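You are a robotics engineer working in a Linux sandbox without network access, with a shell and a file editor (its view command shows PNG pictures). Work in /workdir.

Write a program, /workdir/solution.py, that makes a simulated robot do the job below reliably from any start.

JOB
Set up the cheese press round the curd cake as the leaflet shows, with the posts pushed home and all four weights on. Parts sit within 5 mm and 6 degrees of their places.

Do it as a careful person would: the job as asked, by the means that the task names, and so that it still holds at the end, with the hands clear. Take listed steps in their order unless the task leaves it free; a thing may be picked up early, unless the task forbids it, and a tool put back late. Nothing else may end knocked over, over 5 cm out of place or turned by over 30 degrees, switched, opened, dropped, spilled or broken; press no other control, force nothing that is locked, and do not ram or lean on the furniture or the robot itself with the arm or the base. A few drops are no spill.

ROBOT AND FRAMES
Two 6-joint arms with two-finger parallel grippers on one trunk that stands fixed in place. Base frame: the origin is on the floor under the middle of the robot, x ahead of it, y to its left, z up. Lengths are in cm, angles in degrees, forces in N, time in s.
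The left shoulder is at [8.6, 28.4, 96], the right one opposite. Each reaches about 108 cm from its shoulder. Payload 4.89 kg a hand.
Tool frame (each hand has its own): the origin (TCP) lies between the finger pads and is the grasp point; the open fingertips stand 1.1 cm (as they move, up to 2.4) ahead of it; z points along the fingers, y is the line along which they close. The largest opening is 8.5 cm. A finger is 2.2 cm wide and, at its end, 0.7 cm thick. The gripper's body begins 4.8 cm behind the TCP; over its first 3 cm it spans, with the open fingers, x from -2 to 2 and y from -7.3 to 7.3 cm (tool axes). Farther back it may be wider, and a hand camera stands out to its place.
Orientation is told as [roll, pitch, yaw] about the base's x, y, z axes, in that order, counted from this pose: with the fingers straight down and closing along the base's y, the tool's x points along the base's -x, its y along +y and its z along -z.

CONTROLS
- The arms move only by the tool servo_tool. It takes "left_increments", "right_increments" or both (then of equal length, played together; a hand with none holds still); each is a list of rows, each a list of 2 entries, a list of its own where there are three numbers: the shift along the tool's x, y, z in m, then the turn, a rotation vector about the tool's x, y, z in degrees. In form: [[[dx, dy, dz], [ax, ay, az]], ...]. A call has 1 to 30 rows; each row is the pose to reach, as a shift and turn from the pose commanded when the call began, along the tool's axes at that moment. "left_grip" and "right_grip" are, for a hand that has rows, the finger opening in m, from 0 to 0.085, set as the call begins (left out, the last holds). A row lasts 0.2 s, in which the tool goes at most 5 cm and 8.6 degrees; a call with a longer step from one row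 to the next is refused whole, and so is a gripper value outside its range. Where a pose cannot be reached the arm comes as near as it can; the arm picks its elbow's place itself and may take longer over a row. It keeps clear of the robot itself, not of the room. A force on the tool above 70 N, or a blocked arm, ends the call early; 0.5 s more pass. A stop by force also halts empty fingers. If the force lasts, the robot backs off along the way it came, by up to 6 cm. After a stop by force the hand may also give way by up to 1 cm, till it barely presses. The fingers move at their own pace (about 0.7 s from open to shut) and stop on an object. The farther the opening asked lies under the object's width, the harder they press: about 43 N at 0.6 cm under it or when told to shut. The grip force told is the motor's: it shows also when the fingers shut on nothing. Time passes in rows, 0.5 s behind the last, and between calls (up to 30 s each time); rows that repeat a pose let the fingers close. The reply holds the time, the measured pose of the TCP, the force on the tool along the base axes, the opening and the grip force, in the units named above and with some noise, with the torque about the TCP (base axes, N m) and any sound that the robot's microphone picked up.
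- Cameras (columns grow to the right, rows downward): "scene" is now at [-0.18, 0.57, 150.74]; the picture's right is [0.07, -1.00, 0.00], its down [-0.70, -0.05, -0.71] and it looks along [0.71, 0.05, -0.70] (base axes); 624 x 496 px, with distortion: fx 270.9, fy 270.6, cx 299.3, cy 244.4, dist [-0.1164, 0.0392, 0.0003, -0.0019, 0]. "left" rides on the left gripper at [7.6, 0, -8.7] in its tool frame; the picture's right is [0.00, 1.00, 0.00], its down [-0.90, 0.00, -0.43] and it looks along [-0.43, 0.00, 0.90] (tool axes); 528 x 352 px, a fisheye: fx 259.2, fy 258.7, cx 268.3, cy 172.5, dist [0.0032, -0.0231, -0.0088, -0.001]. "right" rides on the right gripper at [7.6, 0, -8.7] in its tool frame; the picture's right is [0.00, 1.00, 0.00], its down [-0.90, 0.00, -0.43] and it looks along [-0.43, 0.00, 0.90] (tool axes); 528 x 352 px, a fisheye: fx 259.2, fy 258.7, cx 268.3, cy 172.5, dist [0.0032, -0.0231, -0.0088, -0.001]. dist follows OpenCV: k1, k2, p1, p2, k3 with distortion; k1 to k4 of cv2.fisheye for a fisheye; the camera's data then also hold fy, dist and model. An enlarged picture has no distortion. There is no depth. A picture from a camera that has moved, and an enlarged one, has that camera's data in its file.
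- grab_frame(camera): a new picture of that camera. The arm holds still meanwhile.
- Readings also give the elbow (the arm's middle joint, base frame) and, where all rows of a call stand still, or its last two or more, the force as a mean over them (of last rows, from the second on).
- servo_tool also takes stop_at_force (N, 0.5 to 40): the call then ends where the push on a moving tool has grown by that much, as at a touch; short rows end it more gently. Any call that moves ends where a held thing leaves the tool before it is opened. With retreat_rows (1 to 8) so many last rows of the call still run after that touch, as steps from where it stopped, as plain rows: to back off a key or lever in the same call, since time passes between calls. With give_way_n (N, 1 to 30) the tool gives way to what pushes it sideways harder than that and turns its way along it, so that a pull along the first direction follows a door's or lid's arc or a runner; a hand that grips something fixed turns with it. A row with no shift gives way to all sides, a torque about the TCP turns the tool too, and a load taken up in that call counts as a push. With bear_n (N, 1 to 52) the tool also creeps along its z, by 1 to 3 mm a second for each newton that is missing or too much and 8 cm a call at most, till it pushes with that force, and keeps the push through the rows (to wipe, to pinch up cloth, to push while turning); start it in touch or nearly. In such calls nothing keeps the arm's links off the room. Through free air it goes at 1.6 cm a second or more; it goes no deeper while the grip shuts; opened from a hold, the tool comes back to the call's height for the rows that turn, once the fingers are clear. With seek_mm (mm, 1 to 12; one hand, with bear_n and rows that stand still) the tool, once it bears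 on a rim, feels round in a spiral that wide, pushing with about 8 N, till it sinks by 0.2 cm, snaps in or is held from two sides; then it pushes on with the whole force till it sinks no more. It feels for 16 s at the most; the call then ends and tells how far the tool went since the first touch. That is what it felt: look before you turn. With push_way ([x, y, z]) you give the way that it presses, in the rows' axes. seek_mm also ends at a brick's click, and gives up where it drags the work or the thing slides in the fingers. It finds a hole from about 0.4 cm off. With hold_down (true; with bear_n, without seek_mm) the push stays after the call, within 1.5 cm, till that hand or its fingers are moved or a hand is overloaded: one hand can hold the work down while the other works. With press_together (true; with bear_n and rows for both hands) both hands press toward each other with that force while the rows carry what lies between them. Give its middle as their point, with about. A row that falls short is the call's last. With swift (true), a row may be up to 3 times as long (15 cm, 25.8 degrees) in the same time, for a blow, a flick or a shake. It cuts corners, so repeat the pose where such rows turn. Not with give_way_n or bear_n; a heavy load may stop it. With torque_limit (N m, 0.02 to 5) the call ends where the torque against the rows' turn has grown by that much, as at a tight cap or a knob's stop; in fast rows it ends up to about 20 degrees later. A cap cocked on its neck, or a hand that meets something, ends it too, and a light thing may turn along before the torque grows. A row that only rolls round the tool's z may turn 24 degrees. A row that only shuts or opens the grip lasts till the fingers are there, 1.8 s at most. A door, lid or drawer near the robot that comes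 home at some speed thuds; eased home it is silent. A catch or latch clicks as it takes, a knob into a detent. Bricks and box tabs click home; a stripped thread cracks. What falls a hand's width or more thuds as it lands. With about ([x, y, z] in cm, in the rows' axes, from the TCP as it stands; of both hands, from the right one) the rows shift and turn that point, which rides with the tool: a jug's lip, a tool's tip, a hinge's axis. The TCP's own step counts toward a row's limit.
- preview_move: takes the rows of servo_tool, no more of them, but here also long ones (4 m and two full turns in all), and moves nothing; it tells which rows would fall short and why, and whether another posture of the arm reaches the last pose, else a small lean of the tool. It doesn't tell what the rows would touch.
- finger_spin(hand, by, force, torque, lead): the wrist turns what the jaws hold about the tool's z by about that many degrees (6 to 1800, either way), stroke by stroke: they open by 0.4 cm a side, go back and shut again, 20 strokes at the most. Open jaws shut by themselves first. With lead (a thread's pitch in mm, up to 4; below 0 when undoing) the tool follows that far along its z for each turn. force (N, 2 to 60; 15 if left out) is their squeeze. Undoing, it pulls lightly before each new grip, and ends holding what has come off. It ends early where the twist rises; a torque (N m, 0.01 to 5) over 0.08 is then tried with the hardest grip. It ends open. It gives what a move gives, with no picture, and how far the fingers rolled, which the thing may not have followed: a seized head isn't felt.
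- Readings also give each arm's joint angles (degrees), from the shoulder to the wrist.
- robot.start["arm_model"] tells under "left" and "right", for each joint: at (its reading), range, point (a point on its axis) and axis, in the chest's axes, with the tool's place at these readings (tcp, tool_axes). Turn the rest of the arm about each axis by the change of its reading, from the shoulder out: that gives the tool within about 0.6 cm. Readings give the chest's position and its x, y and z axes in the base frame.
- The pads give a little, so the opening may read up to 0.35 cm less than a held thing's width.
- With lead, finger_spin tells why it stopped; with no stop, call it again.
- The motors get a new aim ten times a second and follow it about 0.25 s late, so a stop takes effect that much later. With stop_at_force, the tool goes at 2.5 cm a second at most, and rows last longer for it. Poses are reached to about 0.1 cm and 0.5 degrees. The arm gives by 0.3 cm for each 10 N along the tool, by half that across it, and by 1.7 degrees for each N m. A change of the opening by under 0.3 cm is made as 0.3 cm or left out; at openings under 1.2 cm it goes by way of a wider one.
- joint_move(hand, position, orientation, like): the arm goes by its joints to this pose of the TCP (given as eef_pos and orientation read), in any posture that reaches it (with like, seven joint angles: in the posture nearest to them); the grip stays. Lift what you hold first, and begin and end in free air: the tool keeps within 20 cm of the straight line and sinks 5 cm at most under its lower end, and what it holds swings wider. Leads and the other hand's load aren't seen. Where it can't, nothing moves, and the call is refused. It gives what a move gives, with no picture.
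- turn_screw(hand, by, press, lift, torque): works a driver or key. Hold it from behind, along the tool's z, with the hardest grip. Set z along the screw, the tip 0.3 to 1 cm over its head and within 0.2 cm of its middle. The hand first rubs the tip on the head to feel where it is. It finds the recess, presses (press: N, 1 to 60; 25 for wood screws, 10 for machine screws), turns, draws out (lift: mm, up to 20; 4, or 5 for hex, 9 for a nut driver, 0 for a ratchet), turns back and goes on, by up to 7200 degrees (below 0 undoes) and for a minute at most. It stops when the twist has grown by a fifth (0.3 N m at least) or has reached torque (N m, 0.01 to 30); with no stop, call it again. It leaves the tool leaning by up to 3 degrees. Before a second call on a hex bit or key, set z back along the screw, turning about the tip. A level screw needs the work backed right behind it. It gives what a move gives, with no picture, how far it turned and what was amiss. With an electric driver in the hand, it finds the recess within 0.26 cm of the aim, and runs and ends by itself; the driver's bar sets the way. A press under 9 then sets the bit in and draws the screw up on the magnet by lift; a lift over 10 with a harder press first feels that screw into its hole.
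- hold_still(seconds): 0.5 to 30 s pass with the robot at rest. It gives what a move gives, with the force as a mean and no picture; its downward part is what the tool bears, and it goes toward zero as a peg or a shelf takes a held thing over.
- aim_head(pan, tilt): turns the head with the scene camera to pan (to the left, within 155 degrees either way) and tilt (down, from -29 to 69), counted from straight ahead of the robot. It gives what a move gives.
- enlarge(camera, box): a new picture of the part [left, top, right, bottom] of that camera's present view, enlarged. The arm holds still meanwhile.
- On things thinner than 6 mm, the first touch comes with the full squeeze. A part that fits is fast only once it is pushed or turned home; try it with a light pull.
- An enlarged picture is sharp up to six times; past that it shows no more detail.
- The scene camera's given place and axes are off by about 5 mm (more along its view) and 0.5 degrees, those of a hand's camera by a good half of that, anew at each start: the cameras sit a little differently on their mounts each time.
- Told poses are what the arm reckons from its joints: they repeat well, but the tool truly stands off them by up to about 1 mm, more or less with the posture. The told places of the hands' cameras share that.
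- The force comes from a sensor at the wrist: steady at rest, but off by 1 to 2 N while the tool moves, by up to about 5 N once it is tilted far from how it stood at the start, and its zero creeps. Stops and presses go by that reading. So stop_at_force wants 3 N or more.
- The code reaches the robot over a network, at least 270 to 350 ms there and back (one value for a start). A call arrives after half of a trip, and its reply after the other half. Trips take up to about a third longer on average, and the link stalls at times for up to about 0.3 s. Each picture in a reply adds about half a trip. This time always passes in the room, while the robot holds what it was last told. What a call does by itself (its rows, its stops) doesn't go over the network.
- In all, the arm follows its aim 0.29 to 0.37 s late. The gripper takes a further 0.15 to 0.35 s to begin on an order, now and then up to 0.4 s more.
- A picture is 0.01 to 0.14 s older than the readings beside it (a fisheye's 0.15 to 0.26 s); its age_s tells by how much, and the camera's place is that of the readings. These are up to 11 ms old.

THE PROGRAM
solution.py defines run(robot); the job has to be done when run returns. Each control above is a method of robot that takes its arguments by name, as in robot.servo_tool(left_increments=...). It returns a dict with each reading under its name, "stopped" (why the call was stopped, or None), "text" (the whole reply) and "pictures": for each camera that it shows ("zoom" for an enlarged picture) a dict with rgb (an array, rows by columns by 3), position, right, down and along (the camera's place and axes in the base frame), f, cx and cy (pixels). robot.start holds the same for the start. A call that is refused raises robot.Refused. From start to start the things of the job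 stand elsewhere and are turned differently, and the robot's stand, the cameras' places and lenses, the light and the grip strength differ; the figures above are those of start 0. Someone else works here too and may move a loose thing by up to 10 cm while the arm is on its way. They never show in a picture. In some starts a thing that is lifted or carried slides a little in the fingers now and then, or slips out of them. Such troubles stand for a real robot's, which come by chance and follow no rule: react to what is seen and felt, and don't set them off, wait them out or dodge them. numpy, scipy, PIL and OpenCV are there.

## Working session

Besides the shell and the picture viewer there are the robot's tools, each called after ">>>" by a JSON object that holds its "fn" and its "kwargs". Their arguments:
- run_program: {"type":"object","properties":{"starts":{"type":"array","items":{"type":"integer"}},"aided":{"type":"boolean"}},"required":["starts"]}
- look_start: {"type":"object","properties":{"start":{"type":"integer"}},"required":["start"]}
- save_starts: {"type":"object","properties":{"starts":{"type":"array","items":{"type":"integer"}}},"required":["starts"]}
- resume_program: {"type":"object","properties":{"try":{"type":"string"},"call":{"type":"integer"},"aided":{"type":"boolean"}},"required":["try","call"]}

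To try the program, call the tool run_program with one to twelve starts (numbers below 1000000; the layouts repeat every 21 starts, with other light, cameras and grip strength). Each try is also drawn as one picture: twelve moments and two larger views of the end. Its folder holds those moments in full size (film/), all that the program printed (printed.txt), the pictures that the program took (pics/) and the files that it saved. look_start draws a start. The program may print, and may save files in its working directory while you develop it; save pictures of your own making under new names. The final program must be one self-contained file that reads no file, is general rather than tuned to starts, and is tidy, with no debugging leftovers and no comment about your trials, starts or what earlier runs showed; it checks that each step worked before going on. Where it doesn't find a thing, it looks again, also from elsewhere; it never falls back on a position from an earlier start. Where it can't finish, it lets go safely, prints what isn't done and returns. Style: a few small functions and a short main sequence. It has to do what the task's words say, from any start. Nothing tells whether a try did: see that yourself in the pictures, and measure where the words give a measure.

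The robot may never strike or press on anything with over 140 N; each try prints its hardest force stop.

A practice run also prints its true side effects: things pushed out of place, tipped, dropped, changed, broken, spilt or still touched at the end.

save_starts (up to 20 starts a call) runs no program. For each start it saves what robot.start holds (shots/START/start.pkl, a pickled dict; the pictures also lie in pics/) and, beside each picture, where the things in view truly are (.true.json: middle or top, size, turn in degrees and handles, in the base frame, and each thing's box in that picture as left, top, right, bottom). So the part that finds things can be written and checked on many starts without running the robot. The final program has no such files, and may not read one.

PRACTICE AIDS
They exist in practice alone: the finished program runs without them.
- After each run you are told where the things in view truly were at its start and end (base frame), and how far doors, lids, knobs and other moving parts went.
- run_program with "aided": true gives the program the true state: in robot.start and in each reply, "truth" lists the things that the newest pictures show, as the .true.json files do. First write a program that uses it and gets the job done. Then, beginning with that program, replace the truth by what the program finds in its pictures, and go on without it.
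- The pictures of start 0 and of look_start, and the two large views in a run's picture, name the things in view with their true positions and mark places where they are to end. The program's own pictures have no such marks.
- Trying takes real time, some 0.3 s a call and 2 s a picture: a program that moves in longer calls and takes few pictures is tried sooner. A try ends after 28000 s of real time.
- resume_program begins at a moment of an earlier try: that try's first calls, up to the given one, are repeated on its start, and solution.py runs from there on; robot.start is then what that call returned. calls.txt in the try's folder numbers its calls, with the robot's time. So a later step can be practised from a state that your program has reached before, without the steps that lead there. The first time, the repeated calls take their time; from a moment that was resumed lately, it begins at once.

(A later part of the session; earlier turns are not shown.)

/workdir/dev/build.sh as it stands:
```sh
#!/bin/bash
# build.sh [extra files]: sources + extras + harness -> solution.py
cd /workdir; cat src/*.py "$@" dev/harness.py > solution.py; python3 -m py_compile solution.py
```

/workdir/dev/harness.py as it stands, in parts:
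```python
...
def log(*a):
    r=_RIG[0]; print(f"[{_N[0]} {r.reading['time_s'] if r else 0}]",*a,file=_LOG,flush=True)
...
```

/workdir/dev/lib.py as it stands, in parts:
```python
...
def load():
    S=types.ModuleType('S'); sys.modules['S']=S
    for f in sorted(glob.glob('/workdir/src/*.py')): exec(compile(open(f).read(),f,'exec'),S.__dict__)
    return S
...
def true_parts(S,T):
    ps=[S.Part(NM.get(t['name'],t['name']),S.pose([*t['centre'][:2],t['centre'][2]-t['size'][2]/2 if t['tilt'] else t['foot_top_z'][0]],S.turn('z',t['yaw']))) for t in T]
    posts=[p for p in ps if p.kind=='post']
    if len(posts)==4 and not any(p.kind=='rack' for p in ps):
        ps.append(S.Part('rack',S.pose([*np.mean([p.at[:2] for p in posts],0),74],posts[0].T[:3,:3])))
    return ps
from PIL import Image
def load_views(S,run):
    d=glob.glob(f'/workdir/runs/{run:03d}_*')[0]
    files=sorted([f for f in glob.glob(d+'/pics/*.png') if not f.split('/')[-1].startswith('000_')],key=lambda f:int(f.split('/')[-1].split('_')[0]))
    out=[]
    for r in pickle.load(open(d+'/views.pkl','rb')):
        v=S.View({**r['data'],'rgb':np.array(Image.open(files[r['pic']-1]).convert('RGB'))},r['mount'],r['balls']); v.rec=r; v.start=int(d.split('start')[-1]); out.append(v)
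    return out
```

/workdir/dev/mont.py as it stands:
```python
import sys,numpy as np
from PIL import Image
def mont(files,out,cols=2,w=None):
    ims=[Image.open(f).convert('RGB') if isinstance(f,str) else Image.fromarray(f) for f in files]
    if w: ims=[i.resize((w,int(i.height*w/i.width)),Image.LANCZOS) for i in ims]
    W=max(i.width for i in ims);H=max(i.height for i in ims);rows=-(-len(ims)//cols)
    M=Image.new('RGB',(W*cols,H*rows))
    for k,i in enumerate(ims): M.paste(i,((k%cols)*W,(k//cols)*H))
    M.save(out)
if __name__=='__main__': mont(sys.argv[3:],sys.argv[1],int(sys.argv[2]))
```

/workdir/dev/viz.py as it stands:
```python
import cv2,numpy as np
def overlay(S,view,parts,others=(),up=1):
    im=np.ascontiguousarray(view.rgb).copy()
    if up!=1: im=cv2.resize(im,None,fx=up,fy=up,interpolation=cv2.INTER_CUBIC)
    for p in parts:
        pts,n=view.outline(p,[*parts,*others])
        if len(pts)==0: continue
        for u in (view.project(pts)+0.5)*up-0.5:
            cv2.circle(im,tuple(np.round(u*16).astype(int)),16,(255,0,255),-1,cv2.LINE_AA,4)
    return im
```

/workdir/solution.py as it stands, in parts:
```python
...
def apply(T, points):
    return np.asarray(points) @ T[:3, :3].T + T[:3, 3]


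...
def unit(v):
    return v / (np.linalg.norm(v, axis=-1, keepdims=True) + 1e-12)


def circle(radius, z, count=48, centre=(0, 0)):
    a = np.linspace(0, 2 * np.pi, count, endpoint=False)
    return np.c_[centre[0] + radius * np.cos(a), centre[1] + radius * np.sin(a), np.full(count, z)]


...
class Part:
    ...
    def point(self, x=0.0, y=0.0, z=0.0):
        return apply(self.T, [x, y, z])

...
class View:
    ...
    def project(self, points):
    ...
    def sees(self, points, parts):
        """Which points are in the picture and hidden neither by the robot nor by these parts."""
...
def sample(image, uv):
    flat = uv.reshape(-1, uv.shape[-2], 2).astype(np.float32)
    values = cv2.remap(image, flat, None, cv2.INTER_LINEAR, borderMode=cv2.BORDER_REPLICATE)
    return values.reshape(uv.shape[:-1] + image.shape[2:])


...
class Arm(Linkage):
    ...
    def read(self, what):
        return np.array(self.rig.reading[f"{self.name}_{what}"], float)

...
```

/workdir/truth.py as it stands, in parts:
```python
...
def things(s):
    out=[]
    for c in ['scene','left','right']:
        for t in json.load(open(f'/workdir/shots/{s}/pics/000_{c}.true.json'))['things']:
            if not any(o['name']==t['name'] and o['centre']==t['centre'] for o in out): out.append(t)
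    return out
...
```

View /workdir/pics/a.png

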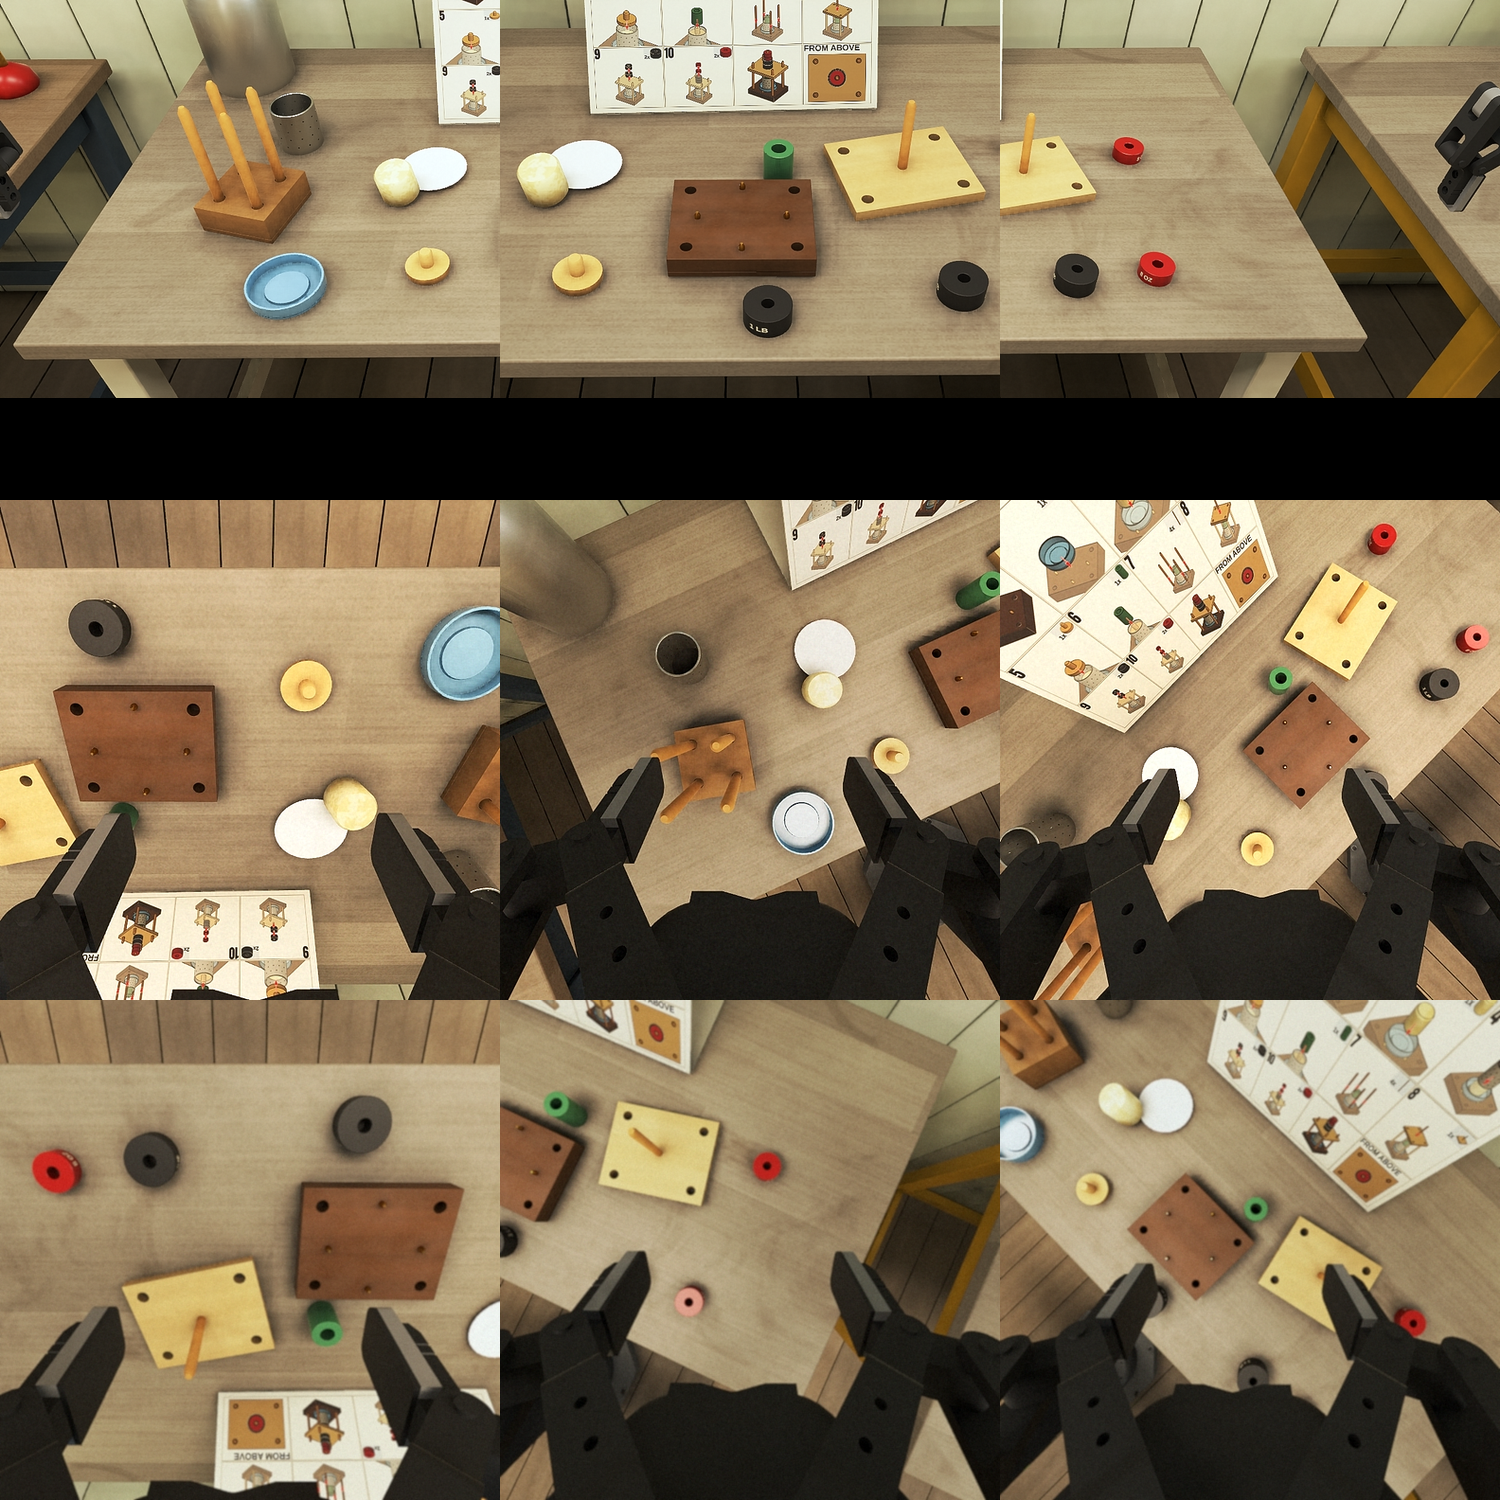

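```bash
cd /workdir
python3 - <<'E'
s=open('dev/lib.py').read()
s=s.replace("def load_views(S,run):\n    d=glob.glob(f'/workdir/runs/{run:03d}_*')[0]","def load_views(S,run,st='*'):\n    d=glob.glob(f'/workdir/runs/{run:03d}_start{st}')[0]")
open('dev/lib.py','w').write(s)
E
cat > dev/col.py <<'E'
from lib import *
import collections
S=load()
FACE={'base':(5,3),'pan':(4,.7),'curd':(2,4.6),'mould':(2.2,7.5),'follower':(2.3,1),'block':(1.5,5),'board':(5,1.2),'large weight':(1.9,2.7),'small weight':(1.6,2.1),'rack':(4.6,4.5),'saucer':(3,.7)}
def feat(rgb):
    l=np.log(rgb.astype(np.float32)+8); return np.stack([l[...,0]-l[...,1],l[...,1]-l[...,2],l.mean(-1)],-1)
for name,sets in (('tiles',[(s,[v for v in load_views(S,6,s) if v.rec['camera']=='scene']) for s in (0,6,8,14,15,17)]),
                  ('hand',[(s,[v for v in load_views(S,6,s) if v.rec['camera']!='scene']) for s in (0,6,8,14,15,17)])):
  D=collections.defaultdict(list)
  for s,V in sets:
    parts=true_parts(S,things(s))
    for v in V:
        g=np.array([[x,y,74] for x in range(64,100,2) for y in range(-50,50,2)],float); g=g[v.sees(g,[])]
        if len(g)<20: continue
        t=np.median(S.sample(v.rgb,v.project(g)[None])[0],0); D['table rgb'].append(t); F=feat(v.rgb)-feat(t)
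        ff=S.sample(F,v.project(g[v.sees(g,parts)])[None])[0]; D['table']+=list(np.percentile(ff,[10,90],axis=0))
        for p in parts:
            if p.kind not in FACE: continue
            P=S.apply(p.T,S.circle(FACE[p.kind][0],FACE[p.kind][1],20)); ok=v.sees(P,[q for q in parts if q is not p])
            if ok.mean()>.7: D[p.kind].append(np.median(S.sample(F,v.project(P[ok])[None])[0],0))
            d=S.unit((v.eye-p.at)*[1,1,0])
            if p.kind in('curd','block','large weight','small weight','mould') and ok.mean()>.7 and name=='tiles': D[p.kind+' side'].append(S.sample(F,v.project(p.point(z=p.shape.height/2)+d*p.shape.radius)[None,None])[0,0])
  print(name)
  for k in sorted(D): a=np.array(D[k]); print(f'  {k:18}',len(a),a.min(0),np.median(a,0),a.max(0))
E
cd dev; python3 col.py
```

```text
tiles
  base               6 [ 0.28  0.15 -0.64] [ 0.3   0.17 -0.53] [ 0.31  0.19 -0.46]
  block              8 [-0.61  0.05 -0.74] [-0.55  0.19 -0.28] [-0.39  0.26  0.05]
  block side         8 [-0.56  0.22 -1.28] [-0.54  0.27 -0.8 ] [-0.34  0.32 -0.69]
  board              7 [-0.05  0.1   0.22] [-0.05  0.15  0.26] [-0.01  0.18  0.29]
  curd               6 [-0.15 -0.1   0.36] [-0.11 -0.03  0.4 ] [-0.08  0.04  0.45]
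  curd side          6 [-0.1   0.05 -0.63] [-0.02  0.2   0.08] [0.26 0.33 0.38]
  follower           7 [-0.04  0.19 -0.12] [0.02 0.27 0.12] [0.07 0.31 0.28]
  large weight       15 [-0.07 -0.15 -1.04] [-0.05 -0.14 -0.95] [-0.02 -0.09 -0.82]
  large weight side  15 [-0.06 -0.12 -2.18] [-0.02 -0.02 -1.53] [0.05 0.08 0.14]
  mould              7 [-0.07 -0.11 -1.03] [-0.04 -0.04 -0.89] [-0.03 -0.01 -0.78]
  mould side         7 [-0.02  0.01 -2.18] [ 0.04  0.05 -0.59] [ 0.3   0.65 -0.4 ]
  pan                8 [-0.4  -0.35 -0.06] [-0.35 -0.29  0.02] [-0.3  -0.26  0.25]
  rack               1 [ 0.26  0.33 -0.27] [ 0.26  0.33 -0.27] [ 0.26  0.33 -0.27]
  saucer             1 [-0.15 -0.15  0.51] [-0.15 -0.15  0.51] [-0.15 -0.15  0.51]
  small weight       12 [ 0.63 -0.19 -1.14] [ 1.14 -0.12 -0.68] [ 1.32 -0.04 -0.17]
  small weight side  12 [ 0.03 -0.07 -1.47] [ 0.12 -0.03 -0.37] [1.24 0.03 0.12]
  table              36 [-0.12 -0.15 -0.33] [-0.   -0.01 -0.  ] [0.05 0.04 0.5 ]
  table rgb          18 [150. 134. 112.] [174.5  153.   126.25] [197. 174. 153.]
hand
  base               27 [ 0.22  0.09 -0.66] [ 0.28  0.16 -0.5 ] [ 0.32  0.19 -0.39]
  block              22 [-0.65  0.02 -0.31] [-0.52  0.18 -0.06] [-0.3   0.28  0.18]
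  board              18 [-0.07  0.1   0.18] [-0.03  0.14  0.23] [0.01 0.22 0.33]
  curd               17 [-0.17 -0.13  0.18] [-0.11 -0.04  0.39] [-0.07  0.11  0.47]
  follower           26 [-0.09  0.04  0.12] [-0.04  0.18  0.26] [0.01 0.31 0.38]
  large weight       34 [-0.08 -0.16 -1.  ] [-0.04 -0.11 -0.72] [ 0.01 -0.06 -0.39]
  mould              12 [-0.08 -0.05 -1.45] [-0.04 -0.02 -1.23] [-0.01  0.02 -0.96]
  pan                16 [-0.47 -0.37 -0.19] [-0.4 -0.3  0.1] [-0.16 -0.23  0.39]
  rack               8 [ 0.22  0.28 -0.5 ] [ 0.25  0.31 -0.3 ] [ 0.26  0.34 -0.26]
  saucer             5 [-0.13 -0.14  0.18] [-0.08 -0.13  0.37] [-0.07 -0.12  0.43]
  small weight       23 [ 0.2  -0.15 -0.84] [ 1.14 -0.1  -0.53] [ 1.4  -0.06  0.14]
  table              72 [-0.1  -0.09 -0.41] [-0.02 -0.01 -0.04] [0.05 0.04 0.27]
  table rgb          36 [138.  123.  101.5] [173.25 151.5  119.5 ] [233.5 215.  188. ]
```

```bash
cd /workdir && ls && wc -l src/* dev/* && cat src/1_parts.py src/2_view.py
```

```text
__pycache__
dev
pics
runs
shots
solution.py
src
start0
truth.py
     176 src/1_parts.py
     157 src/2_view.py
      88 src/4_arm.py
     145 src/5_plan.py
     123 src/6_rig.py
      16 dev/armchk.py
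       3 dev/build.sh
   13913 dev/cal.pkl
      19 dev/chk.py
      24 dev/col.py
      33 dev/dims.py
      33 dev/dims2.py
      18 dev/dims3.py
      18 dev/e1.py
      36 dev/harness.py
      26 dev/lib.py
      10 dev/mont.py
      13 dev/ortho.py
      23 dev/plantest.py
      10 dev/viz.py
      24 dev/x0.py
      18 dev/x1.py
   14926 total
"""Sets up the cheese press as its leaflet shows. Lengths are in cm, angles in degrees."""
import itertools

import cv2
import numpy as np
from scipy.sparse.csgraph import dijkstra
from scipy.spatial.transform import Rotation

UP = np.array([0.0, 0.0, 1.0])


class Trouble(Exception):
    """A step did not go as planned."""


# ---------------------------------------------------------------- poses

def pose(position, rotation=np.eye(3)):
    T = np.eye(4)
    T[:3, :3], T[:3, 3] = rotation, position
    return T


def turn(axes, angles):
    return Rotation.from_euler(axes, angles, degrees=True).as_matrix()


def apply(T, points):
    return np.asarray(points) @ T[:3, :3].T + T[:3, 3]


def shifted(T, shift):
    return pose(T[:3, 3] + shift, T[:3, :3])


def heading(T):
    return np.degrees(np.arctan2(T[1, 0], T[0, 0]))


def lean(T):
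    return np.degrees(np.arccos(np.clip(T[2, 2], -1, 1)))


def wrap(angle, period=360.0):
    return (angle + period / 2) % period - period / 2


def unit(v):
    return v / (np.linalg.norm(v, axis=-1, keepdims=True) + 1e-12)


def circle(radius, z, count=48, centre=(0, 0)):
    a = np.linspace(0, 2 * np.pi, count, endpoint=False)
    return np.c_[centre[0] + radius * np.cos(a), centre[1] + radius * np.sin(a), np.full(count, z)]


# ---------------------------------------------------------------- the parts

class Shape:
    """A turned profile of (radius, height) corners and/or a plate with four holes.

    The origin lies under the middle. The profile runs outward, up and back inward.
    """
    CELL, FAR = 0.025, 9.0

    def __init__(self, colour, profile=(), plate=None, holes=None, studs=()):
        self.colour, self.plate, self.studs = colour, plate, studs
        self.profile = np.array(profile, float).reshape(-1, 2)
        self.holes = [(i * holes[0], j * holes[1]) for i in (-1, 1) for j in (-1, 1)] if holes else []
        self.bore = holes[2] if holes else 0
        self.radius, self.height = self.profile.max(0) if profile else (0, plate[2])
        self.extent = np.hypot(*plate[:2]) if plate else self.radius
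        if profile:
            size = np.array([self.height + 2 * self.FAR, self.radius + self.FAR]) / self.CELL
            solid = np.zeros(size.astype(int), np.uint8)
            cv2.fillPoly(solid, [np.round((self.profile + [0, self.FAR]) / self.CELL).astype(np.int32)], 1)
            outside, inside = (cv2.distanceTransform(m, cv2.DIST_L2, 0) for m in (1 - solid, solid))
            self.field = (outside - inside) * self.CELL

    def distance(self, points):
        """Signed distance of points (own frame) from the surface, up to FAR."""
        distance = np.full(points.shape[:-1], self.FAR)
        if len(self.profile):
            row = np.clip((points[..., 2] + self.FAR) / self.CELL + 0.5, 0, len(self.field) - 1)
            col = np.minimum(np.hypot(points[..., 0], points[..., 1]) / self.CELL + 0.5, self.field.shape[1] - 1)
            distance = self.field[row.astype(int), col.astype(int)]
        if self.plate:
            half = np.array(self.plate) * [1, 1, 0.5]
            beyond = np.abs(points - half * UP) - half
            box = np.linalg.norm(np.maximum(beyond, 0), axis=-1) + np.minimum(beyond.max(-1), 0)
            distance = np.minimum(distance, box)
        for stud in self.studs:
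            distance = np.minimum(distance, np.linalg.norm(points - stud, axis=-1) - 0.65)
        return distance

    def skin(self):
        """Points spread over the outside."""
        if self.plate:
            x, y, z = self.plate
            return np.array(list(itertools.product(np.linspace(-x, x, 9), np.linspace(-y, y, 8), [0, z])))
        heights = np.linspace(0, self.height, int(self.height / 2) + 2)
        return np.vstack([circle(self.radius, z, int(4 + 3 * self.radius)) for z in heights] + [[0, 0, 0]])

    def edges(self, eye):
        """Points and tangents of the outlines and creases that face the eye (own frame)."""
        found = []

        def line(a, b):
            count = int(np.clip(np.linalg.norm(b - a) / 0.35, 2, 30))
            steps = (np.arange(count)[:, None] + 0.5) / count
            found.append((a + steps * (b - a), np.tile(unit(b - a), (count, 1))))

        sides = np.roll(self.profile, -1, 0) - self.profile
        normals = unit(np.c_[sides[:, 1], -sides[:, 0]])
        for k, (r, z) in enumerate(self.profile):
            if r == 0:
                continue
            points = circle(r, z, 64 if r > 1.5 else 24)
            out = unit(points * [1, 1, 0])
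            faces = [((n[0] * out + n[1] * UP) * (eye - points)).sum(1) > 0 for n in (normals[k - 1], normals[k])]
            crease = normals[k - 1] @ normals[k] < 0.6
            keep = (faces[0] != faces[1]) | (faces[0] & crease)
            found.append((points[keep], np.cross(UP, out)[keep]))
            if normals[k, 0] > 0.2 and np.linalg.norm(sides[k]) > 0.5:
                cosine = (r - normals[k, 1] / normals[k, 0] * (eye[2] - z)) / np.hypot(*eye[:2])
                for sign in (-1, 1) if abs(cosine) < 1 else ():
                    a = np.arctan2(eye[1], eye[0]) + sign * np.arccos(cosine)
                    line(*[np.array([p[0] * np.cos(a), p[0] * np.sin(a), p[1]])
                           for p in (self.profile[k], self.profile[k] + sides[k])])
        if self.plate:
            corners = np.array([[1, 1, 1], [-1, 1, 1], [-1, -1, 1], [1, -1, 1]]) * self.plate
            for a, b in zip(corners, np.roll(corners, -1, 0)):
                line(a, b)
                line(a * [1, 1, 0], b * [1, 1, 0])
            for hole in self.holes:
                points = circle(self.bore, self.plate[2], 24, hole)
                found.append((points, np.cross(UP, unit(points - points.mean(0)))))
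        return np.vstack([f[0] for f in found]), np.vstack([f[1] for f in found])


def tube(bore, radius, height):
    return [(bore, 0), (radius, 0), (radius, height), (bore, height)]


SHAPES = {
    "base": Shape("brown", plate=(8.8, 7.2, 3.0), holes=(6.6, 5.1, 0.725), studs=circle(5.5, 3.45, 4)),
    "pan": Shape("blue", [(0, 0), (5, 0), (5, 1.97), (4.7, 1.97), (4.7, 0.35), (2.93, 0.35), (2.8, 0.7), (0, 0.7)]),
    "curd": Shape("cream", [(0, 0), (2.3, 0), (2.8, 0.5), (2.8, 4.5), (2.3, 5), (0, 5)]),
    "mould": Shape("dark", tube(3.07, 3.36, 7.5)),
    "follower": Shape("yellow", [(0, 0), (2.94, 0), (2.94, 1), (0.89, 1), (0.89, 3.3), (0.7, 3.6), (0, 3.6)]),
    "block": Shape("green", tube(0.98, 1.99, 5)),
    "post": Shape("orange", [(0, 0), (0.4, 0), (0.7, 0.8), (0.7, 18.4), (0.35, 19.2), (0, 19.2)]),
    "board": Shape("yellow", [(0, 1), (0.6, 1), (0.6, 11.5), (0.38, 12.2), (0, 12.2)],
                   plate=(8.8, 7.2, 1.2), holes=(6.6, 5.1, 0.79)),
    "large weight": Shape("dark", tube(0.72, 2.79, 2.73)),
    "small weight": Shape("red", tube(0.72, 2.29, 2.09)),
    "rack": Shape("orange", plate=(5.5, 5.5, 4.5), holes=(3.0, 3.0, 0.8)),
    "leaflet": Shape("white", plate=(15.3, 21.5, 0.1)),
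    "saucer": Shape("white", [(0, 0), (3.5, 0), (5.2, 0.7), (0, 0.7)]),
}


class Part:
    def __init__(self, kind, T):
        self.kind, self.shape, self.T = kind, SHAPES[kind], T

    @property
    def at(self):
        return self.T[:3, 3]

    def point(self, x=0.0, y=0.0, z=0.0):
        return apply(self.T, [x, y, z])

    def distance(self, points):
        return self.shape.distance(apply(np.linalg.inv(self.T), points))


# ---------------------------------------------------------------- pictures and model fitting

class View:
    """A picture with its camera. `mount` is the camera's shared correction: turn (rad), shift."""

    def __init__(self, picture, mount, robot_balls):
        self.data, self.mount, self.robot_balls = picture, mount, robot_balls
        self.rgb = np.asarray(picture["rgb"])
        self.told = pose(picture["position"], Rotation.from_matrix(
            np.c_[picture["right"], picture["down"], picture["along"]]).as_matrix())

    @property
    def T(self):
        return self.told @ pose(self.mount[3:], Rotation.from_rotvec(self.mount[:3]).as_matrix())

    @property
    def eye(self):
        return self.T[:3, 3]

    def project(self, points):
        c = self.data
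        x, y, z = np.moveaxis(apply(np.linalg.inv(self.T), points), -1, 0)
        if c.get("model") == "fisheye":
            r = np.hypot(x, y) + 1e-9
            t = np.minimum(np.arctan2(r, z), 1.3)
            gain = t * np.polyval([*c["dist"][::-1], 1], t * t) / r
            x, y = x * gain, y * gain
        else:
            x, y = x / np.maximum(z, 1e-3), y / np.maximum(z, 1e-3)
            if c.get("model") == "radial":
                k1, k2, p1, p2, k3 = c["dist"]
                r2 = x * x + y * y
                gain = np.polyval([k3, k2, k1, 1], r2)
                x, y = (x * gain + 2 * p1 * x * y + p2 * (r2 + 2 * x * x),
                        y * gain + 2 * p2 * x * y + p1 * (r2 + 2 * y * y))
        return np.stack([c["f"] * x + c["cx"], c.get("fy", c["f"]) * y + c["cy"]], -1)

    def covers(self, uv):
        height, width = self.rgb.shape[:2]
        inside = ((uv > 2) & (uv < [width - 3, height - 3])).all(-1)
        if self.data.get("model") == "fisheye":
            inside &= np.hypot(uv[..., 0] - self.data["cx"], uv[..., 1] - self.data["cy"]) < 0.95 * self.data["f"]
        return inside

    def pixels_per_cm(self, point):
        return np.linalg.norm(self.project(point + 0.1 * self.T[:3, 1]) - self.project(point)) * 10

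    def sees(self, points, parts):
        """Which points are in the picture and hidden neither by the robot nor by these parts."""
        seen = self.covers(self.project(points))
        way, span = unit(self.eye - points), np.linalg.norm(self.eye - points, axis=1)
        centres, radii = self.robot_balls[:, :3] - self.eye, self.robot_balls[:, 3]
        along = -way @ centres.T
        off2 = (centres ** 2).sum(1) - along ** 2
        seen &= ~((off2 < radii ** 2) & (along > radii) & (along - radii < span[:, None])).any(1)
        for part in parts:
            size = np.hypot(part.shape.extent, part.shape.height / 2)
            to_middle = part.point(z=part.shape.height / 2) - points
            mid = (to_middle * way).sum(1)
            near = seen & (mid > -size) & ((to_middle ** 2).sum(1) - mid ** 2 < size ** 2)
            steps = np.clip(mid[near, None] + np.arange(-size, size, 0.15), 0.1, span[near, None])
            rays = points[near, None] + steps[..., None] * way[near, None]
            seen[near] = (part.distance(rays) > -0.06).all(1)
        return seen

    def outline(self, part, others=()):
        """The part's visible edge points, their tangents and their normals in the picture."""
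        points, tangents = part.shape.edges(apply(np.linalg.inv(part.T), self.eye))
        points, tangents = apply(part.T, points), tangents @ part.T[:3, :3].T
        seen = self.sees(points, {part, *others})
        points, tangents = points[seen], tangents[seen]
        along = unit(self.project(points + 0.05 * tangents) - self.project(points))
        return points, along[:, ::-1] * [1, -1]


def sample(image, uv):
    flat = uv.reshape(-1, uv.shape[-2], 2).astype(np.float32)
    values = cv2.remap(image, flat, None, cv2.INTER_LINEAR, borderMode=cv2.BORDER_REPLICATE)
    return values.reshape(uv.shape[:-1] + image.shape[2:])


def edge_offsets(view, points, normals, reach):
    """How far (px) along each normal the likeliest edge within reach (cm) lies, and its weight."""
    scale = view.pixels_per_cm(points.mean(0))
    half = max(2.0, reach * scale)
    blur = max(0.7, 0.025 * scale)
    image = cv2.GaussianBlur(np.log(view.rgb.astype(np.float32) + 25), (0, 0), blur)
    steps = np.linspace(-half - 1, half + 1, 41)
    lines = view.project(points)[:, None] + steps[:, None] * normals[:, None]
    profile = sum(sample(image, lines + side * blur * normals[:, None, ::-1] * [1, -1]) for side in (-1.5, 0, 1.5)) / 3
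    slope = np.linalg.norm(np.gradient(profile, steps, axis=1), axis=2) * blur
    before, here, after = slope[:, :-2], slope[:, 1:-1], slope[:, 2:]
    strength = here / (here + 0.08) * ((here >= before) & (here > after))
    best = np.argmax(strength * np.exp(-(steps[1:-1] / half) ** 2), axis=1)
    a, b, c, weight = (v[np.arange(len(best)), best] for v in (before, here, after, strength))
    offset = steps[best + 1] + (steps[1] - steps[0]) * 0.5 * (a - c) / np.minimum(a - 2 * b + c, -1e-9)
    return offset, weight * (b > 0.025), scale


def edge_equations(view, part, others, reach):
    """Weighted linear equations for small moves of the part and of the camera's mount."""
    points, normals = view.outline(part, others)
    if len(points) < 8:
        return None
    offset, weight, scale = edge_offsets(view, points, normals, reach)
    uv = view.project(points)
    gain = np.stack([((view.project(points + 0.01 * e) - uv) * normals).sum(1) for e in np.eye(3)], 1) * 100
    for_part = np.c_[np.cross(points - part.point(z=part.shape.height / 2), gain), gain]
    local, local_gain = apply(np.linalg.inv(view.T), points), gain @ view.T[:3, :3]
    for_mount = -np.c_[np.cross(local, local_gain), local_gain]
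    noise = np.hypot(0.5, 0.3 * reach * scale)
    return for_part / noise, for_mount / noise, offset / noise, weight


def fit(freedoms, views, others=(), reaches=(0.5, 0.3, 0.2, 0.12, 0.12), mounts=()):
    """Moves parts, and the given camera mounts, until their edges lie on those in the views.

    freedoms maps each part to how far it may go: (lean, turn, shift along the table, up).
    """
    parts = list(freedoms)
    spread = np.concatenate(
        [[*np.radians([f[0], f[0], f[1] * bool(p.shape.plate)]), f[2], f[2], f[3]] for p, f in freedoms.items()]
        + [[0.008] * 3 + [0.4] * 3] * len(mounts))
    moved = np.zeros(len(spread))
    for reach in reaches:
        rows, offsets, weights = [np.zeros((0, len(spread)))], [[]], [[]]
        for view, (k, part) in itertools.product(views, enumerate(parts)):
            equations = edge_equations(view, part, [*parts, *others], reach)
            if equations:
                block = np.zeros((len(equations[2]), len(spread)))
                block[:, 6 * k:6 * k + 6] = equations[0]
                for m, mount in enumerate(mounts, len(parts)):
                    block[:, 6 * m:6 * m + 6] = equations[1] * (mount is view.mount)
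                rows.append(block * spread), offsets.append(equations[2]), weights.append(equations[3])
        A, b, w = np.vstack(rows), np.concatenate(offsets), np.concatenate(weights)
        step = np.zeros(len(spread))
        for _ in range(6):
            Aw = A.T * (0.3 * w / (1 + (A @ step - b) ** 2))
            step = np.linalg.solve(Aw @ A + np.eye(len(spread)), Aw @ b - moved)
        moved += step
        moves = (step * spread).reshape(-1, 6)
        for part, move in zip(parts, moves):
            middle = part.point(z=part.shape.height / 2)
            part.T = pose(middle + move[3:], Rotation.from_rotvec(move[:3]).as_matrix()) @ shifted(part.T, -middle)
        for mount, move in zip(mounts, moves[len(parts):]):
            mount += move


def support(view, part, others=(), reach=0.1):
    """The share of the part's visible edges that the picture bears out, and how many are visible."""
    points, normals = view.outline(part, others)
    if len(points) < 8:
        return 0.0, 0
    offset, weight, scale = edge_offsets(view, points, normals, 2 * reach)
    return np.mean((weight > 0) & (np.abs(offset) < max(1.0, reach * scale))), len(points)
```

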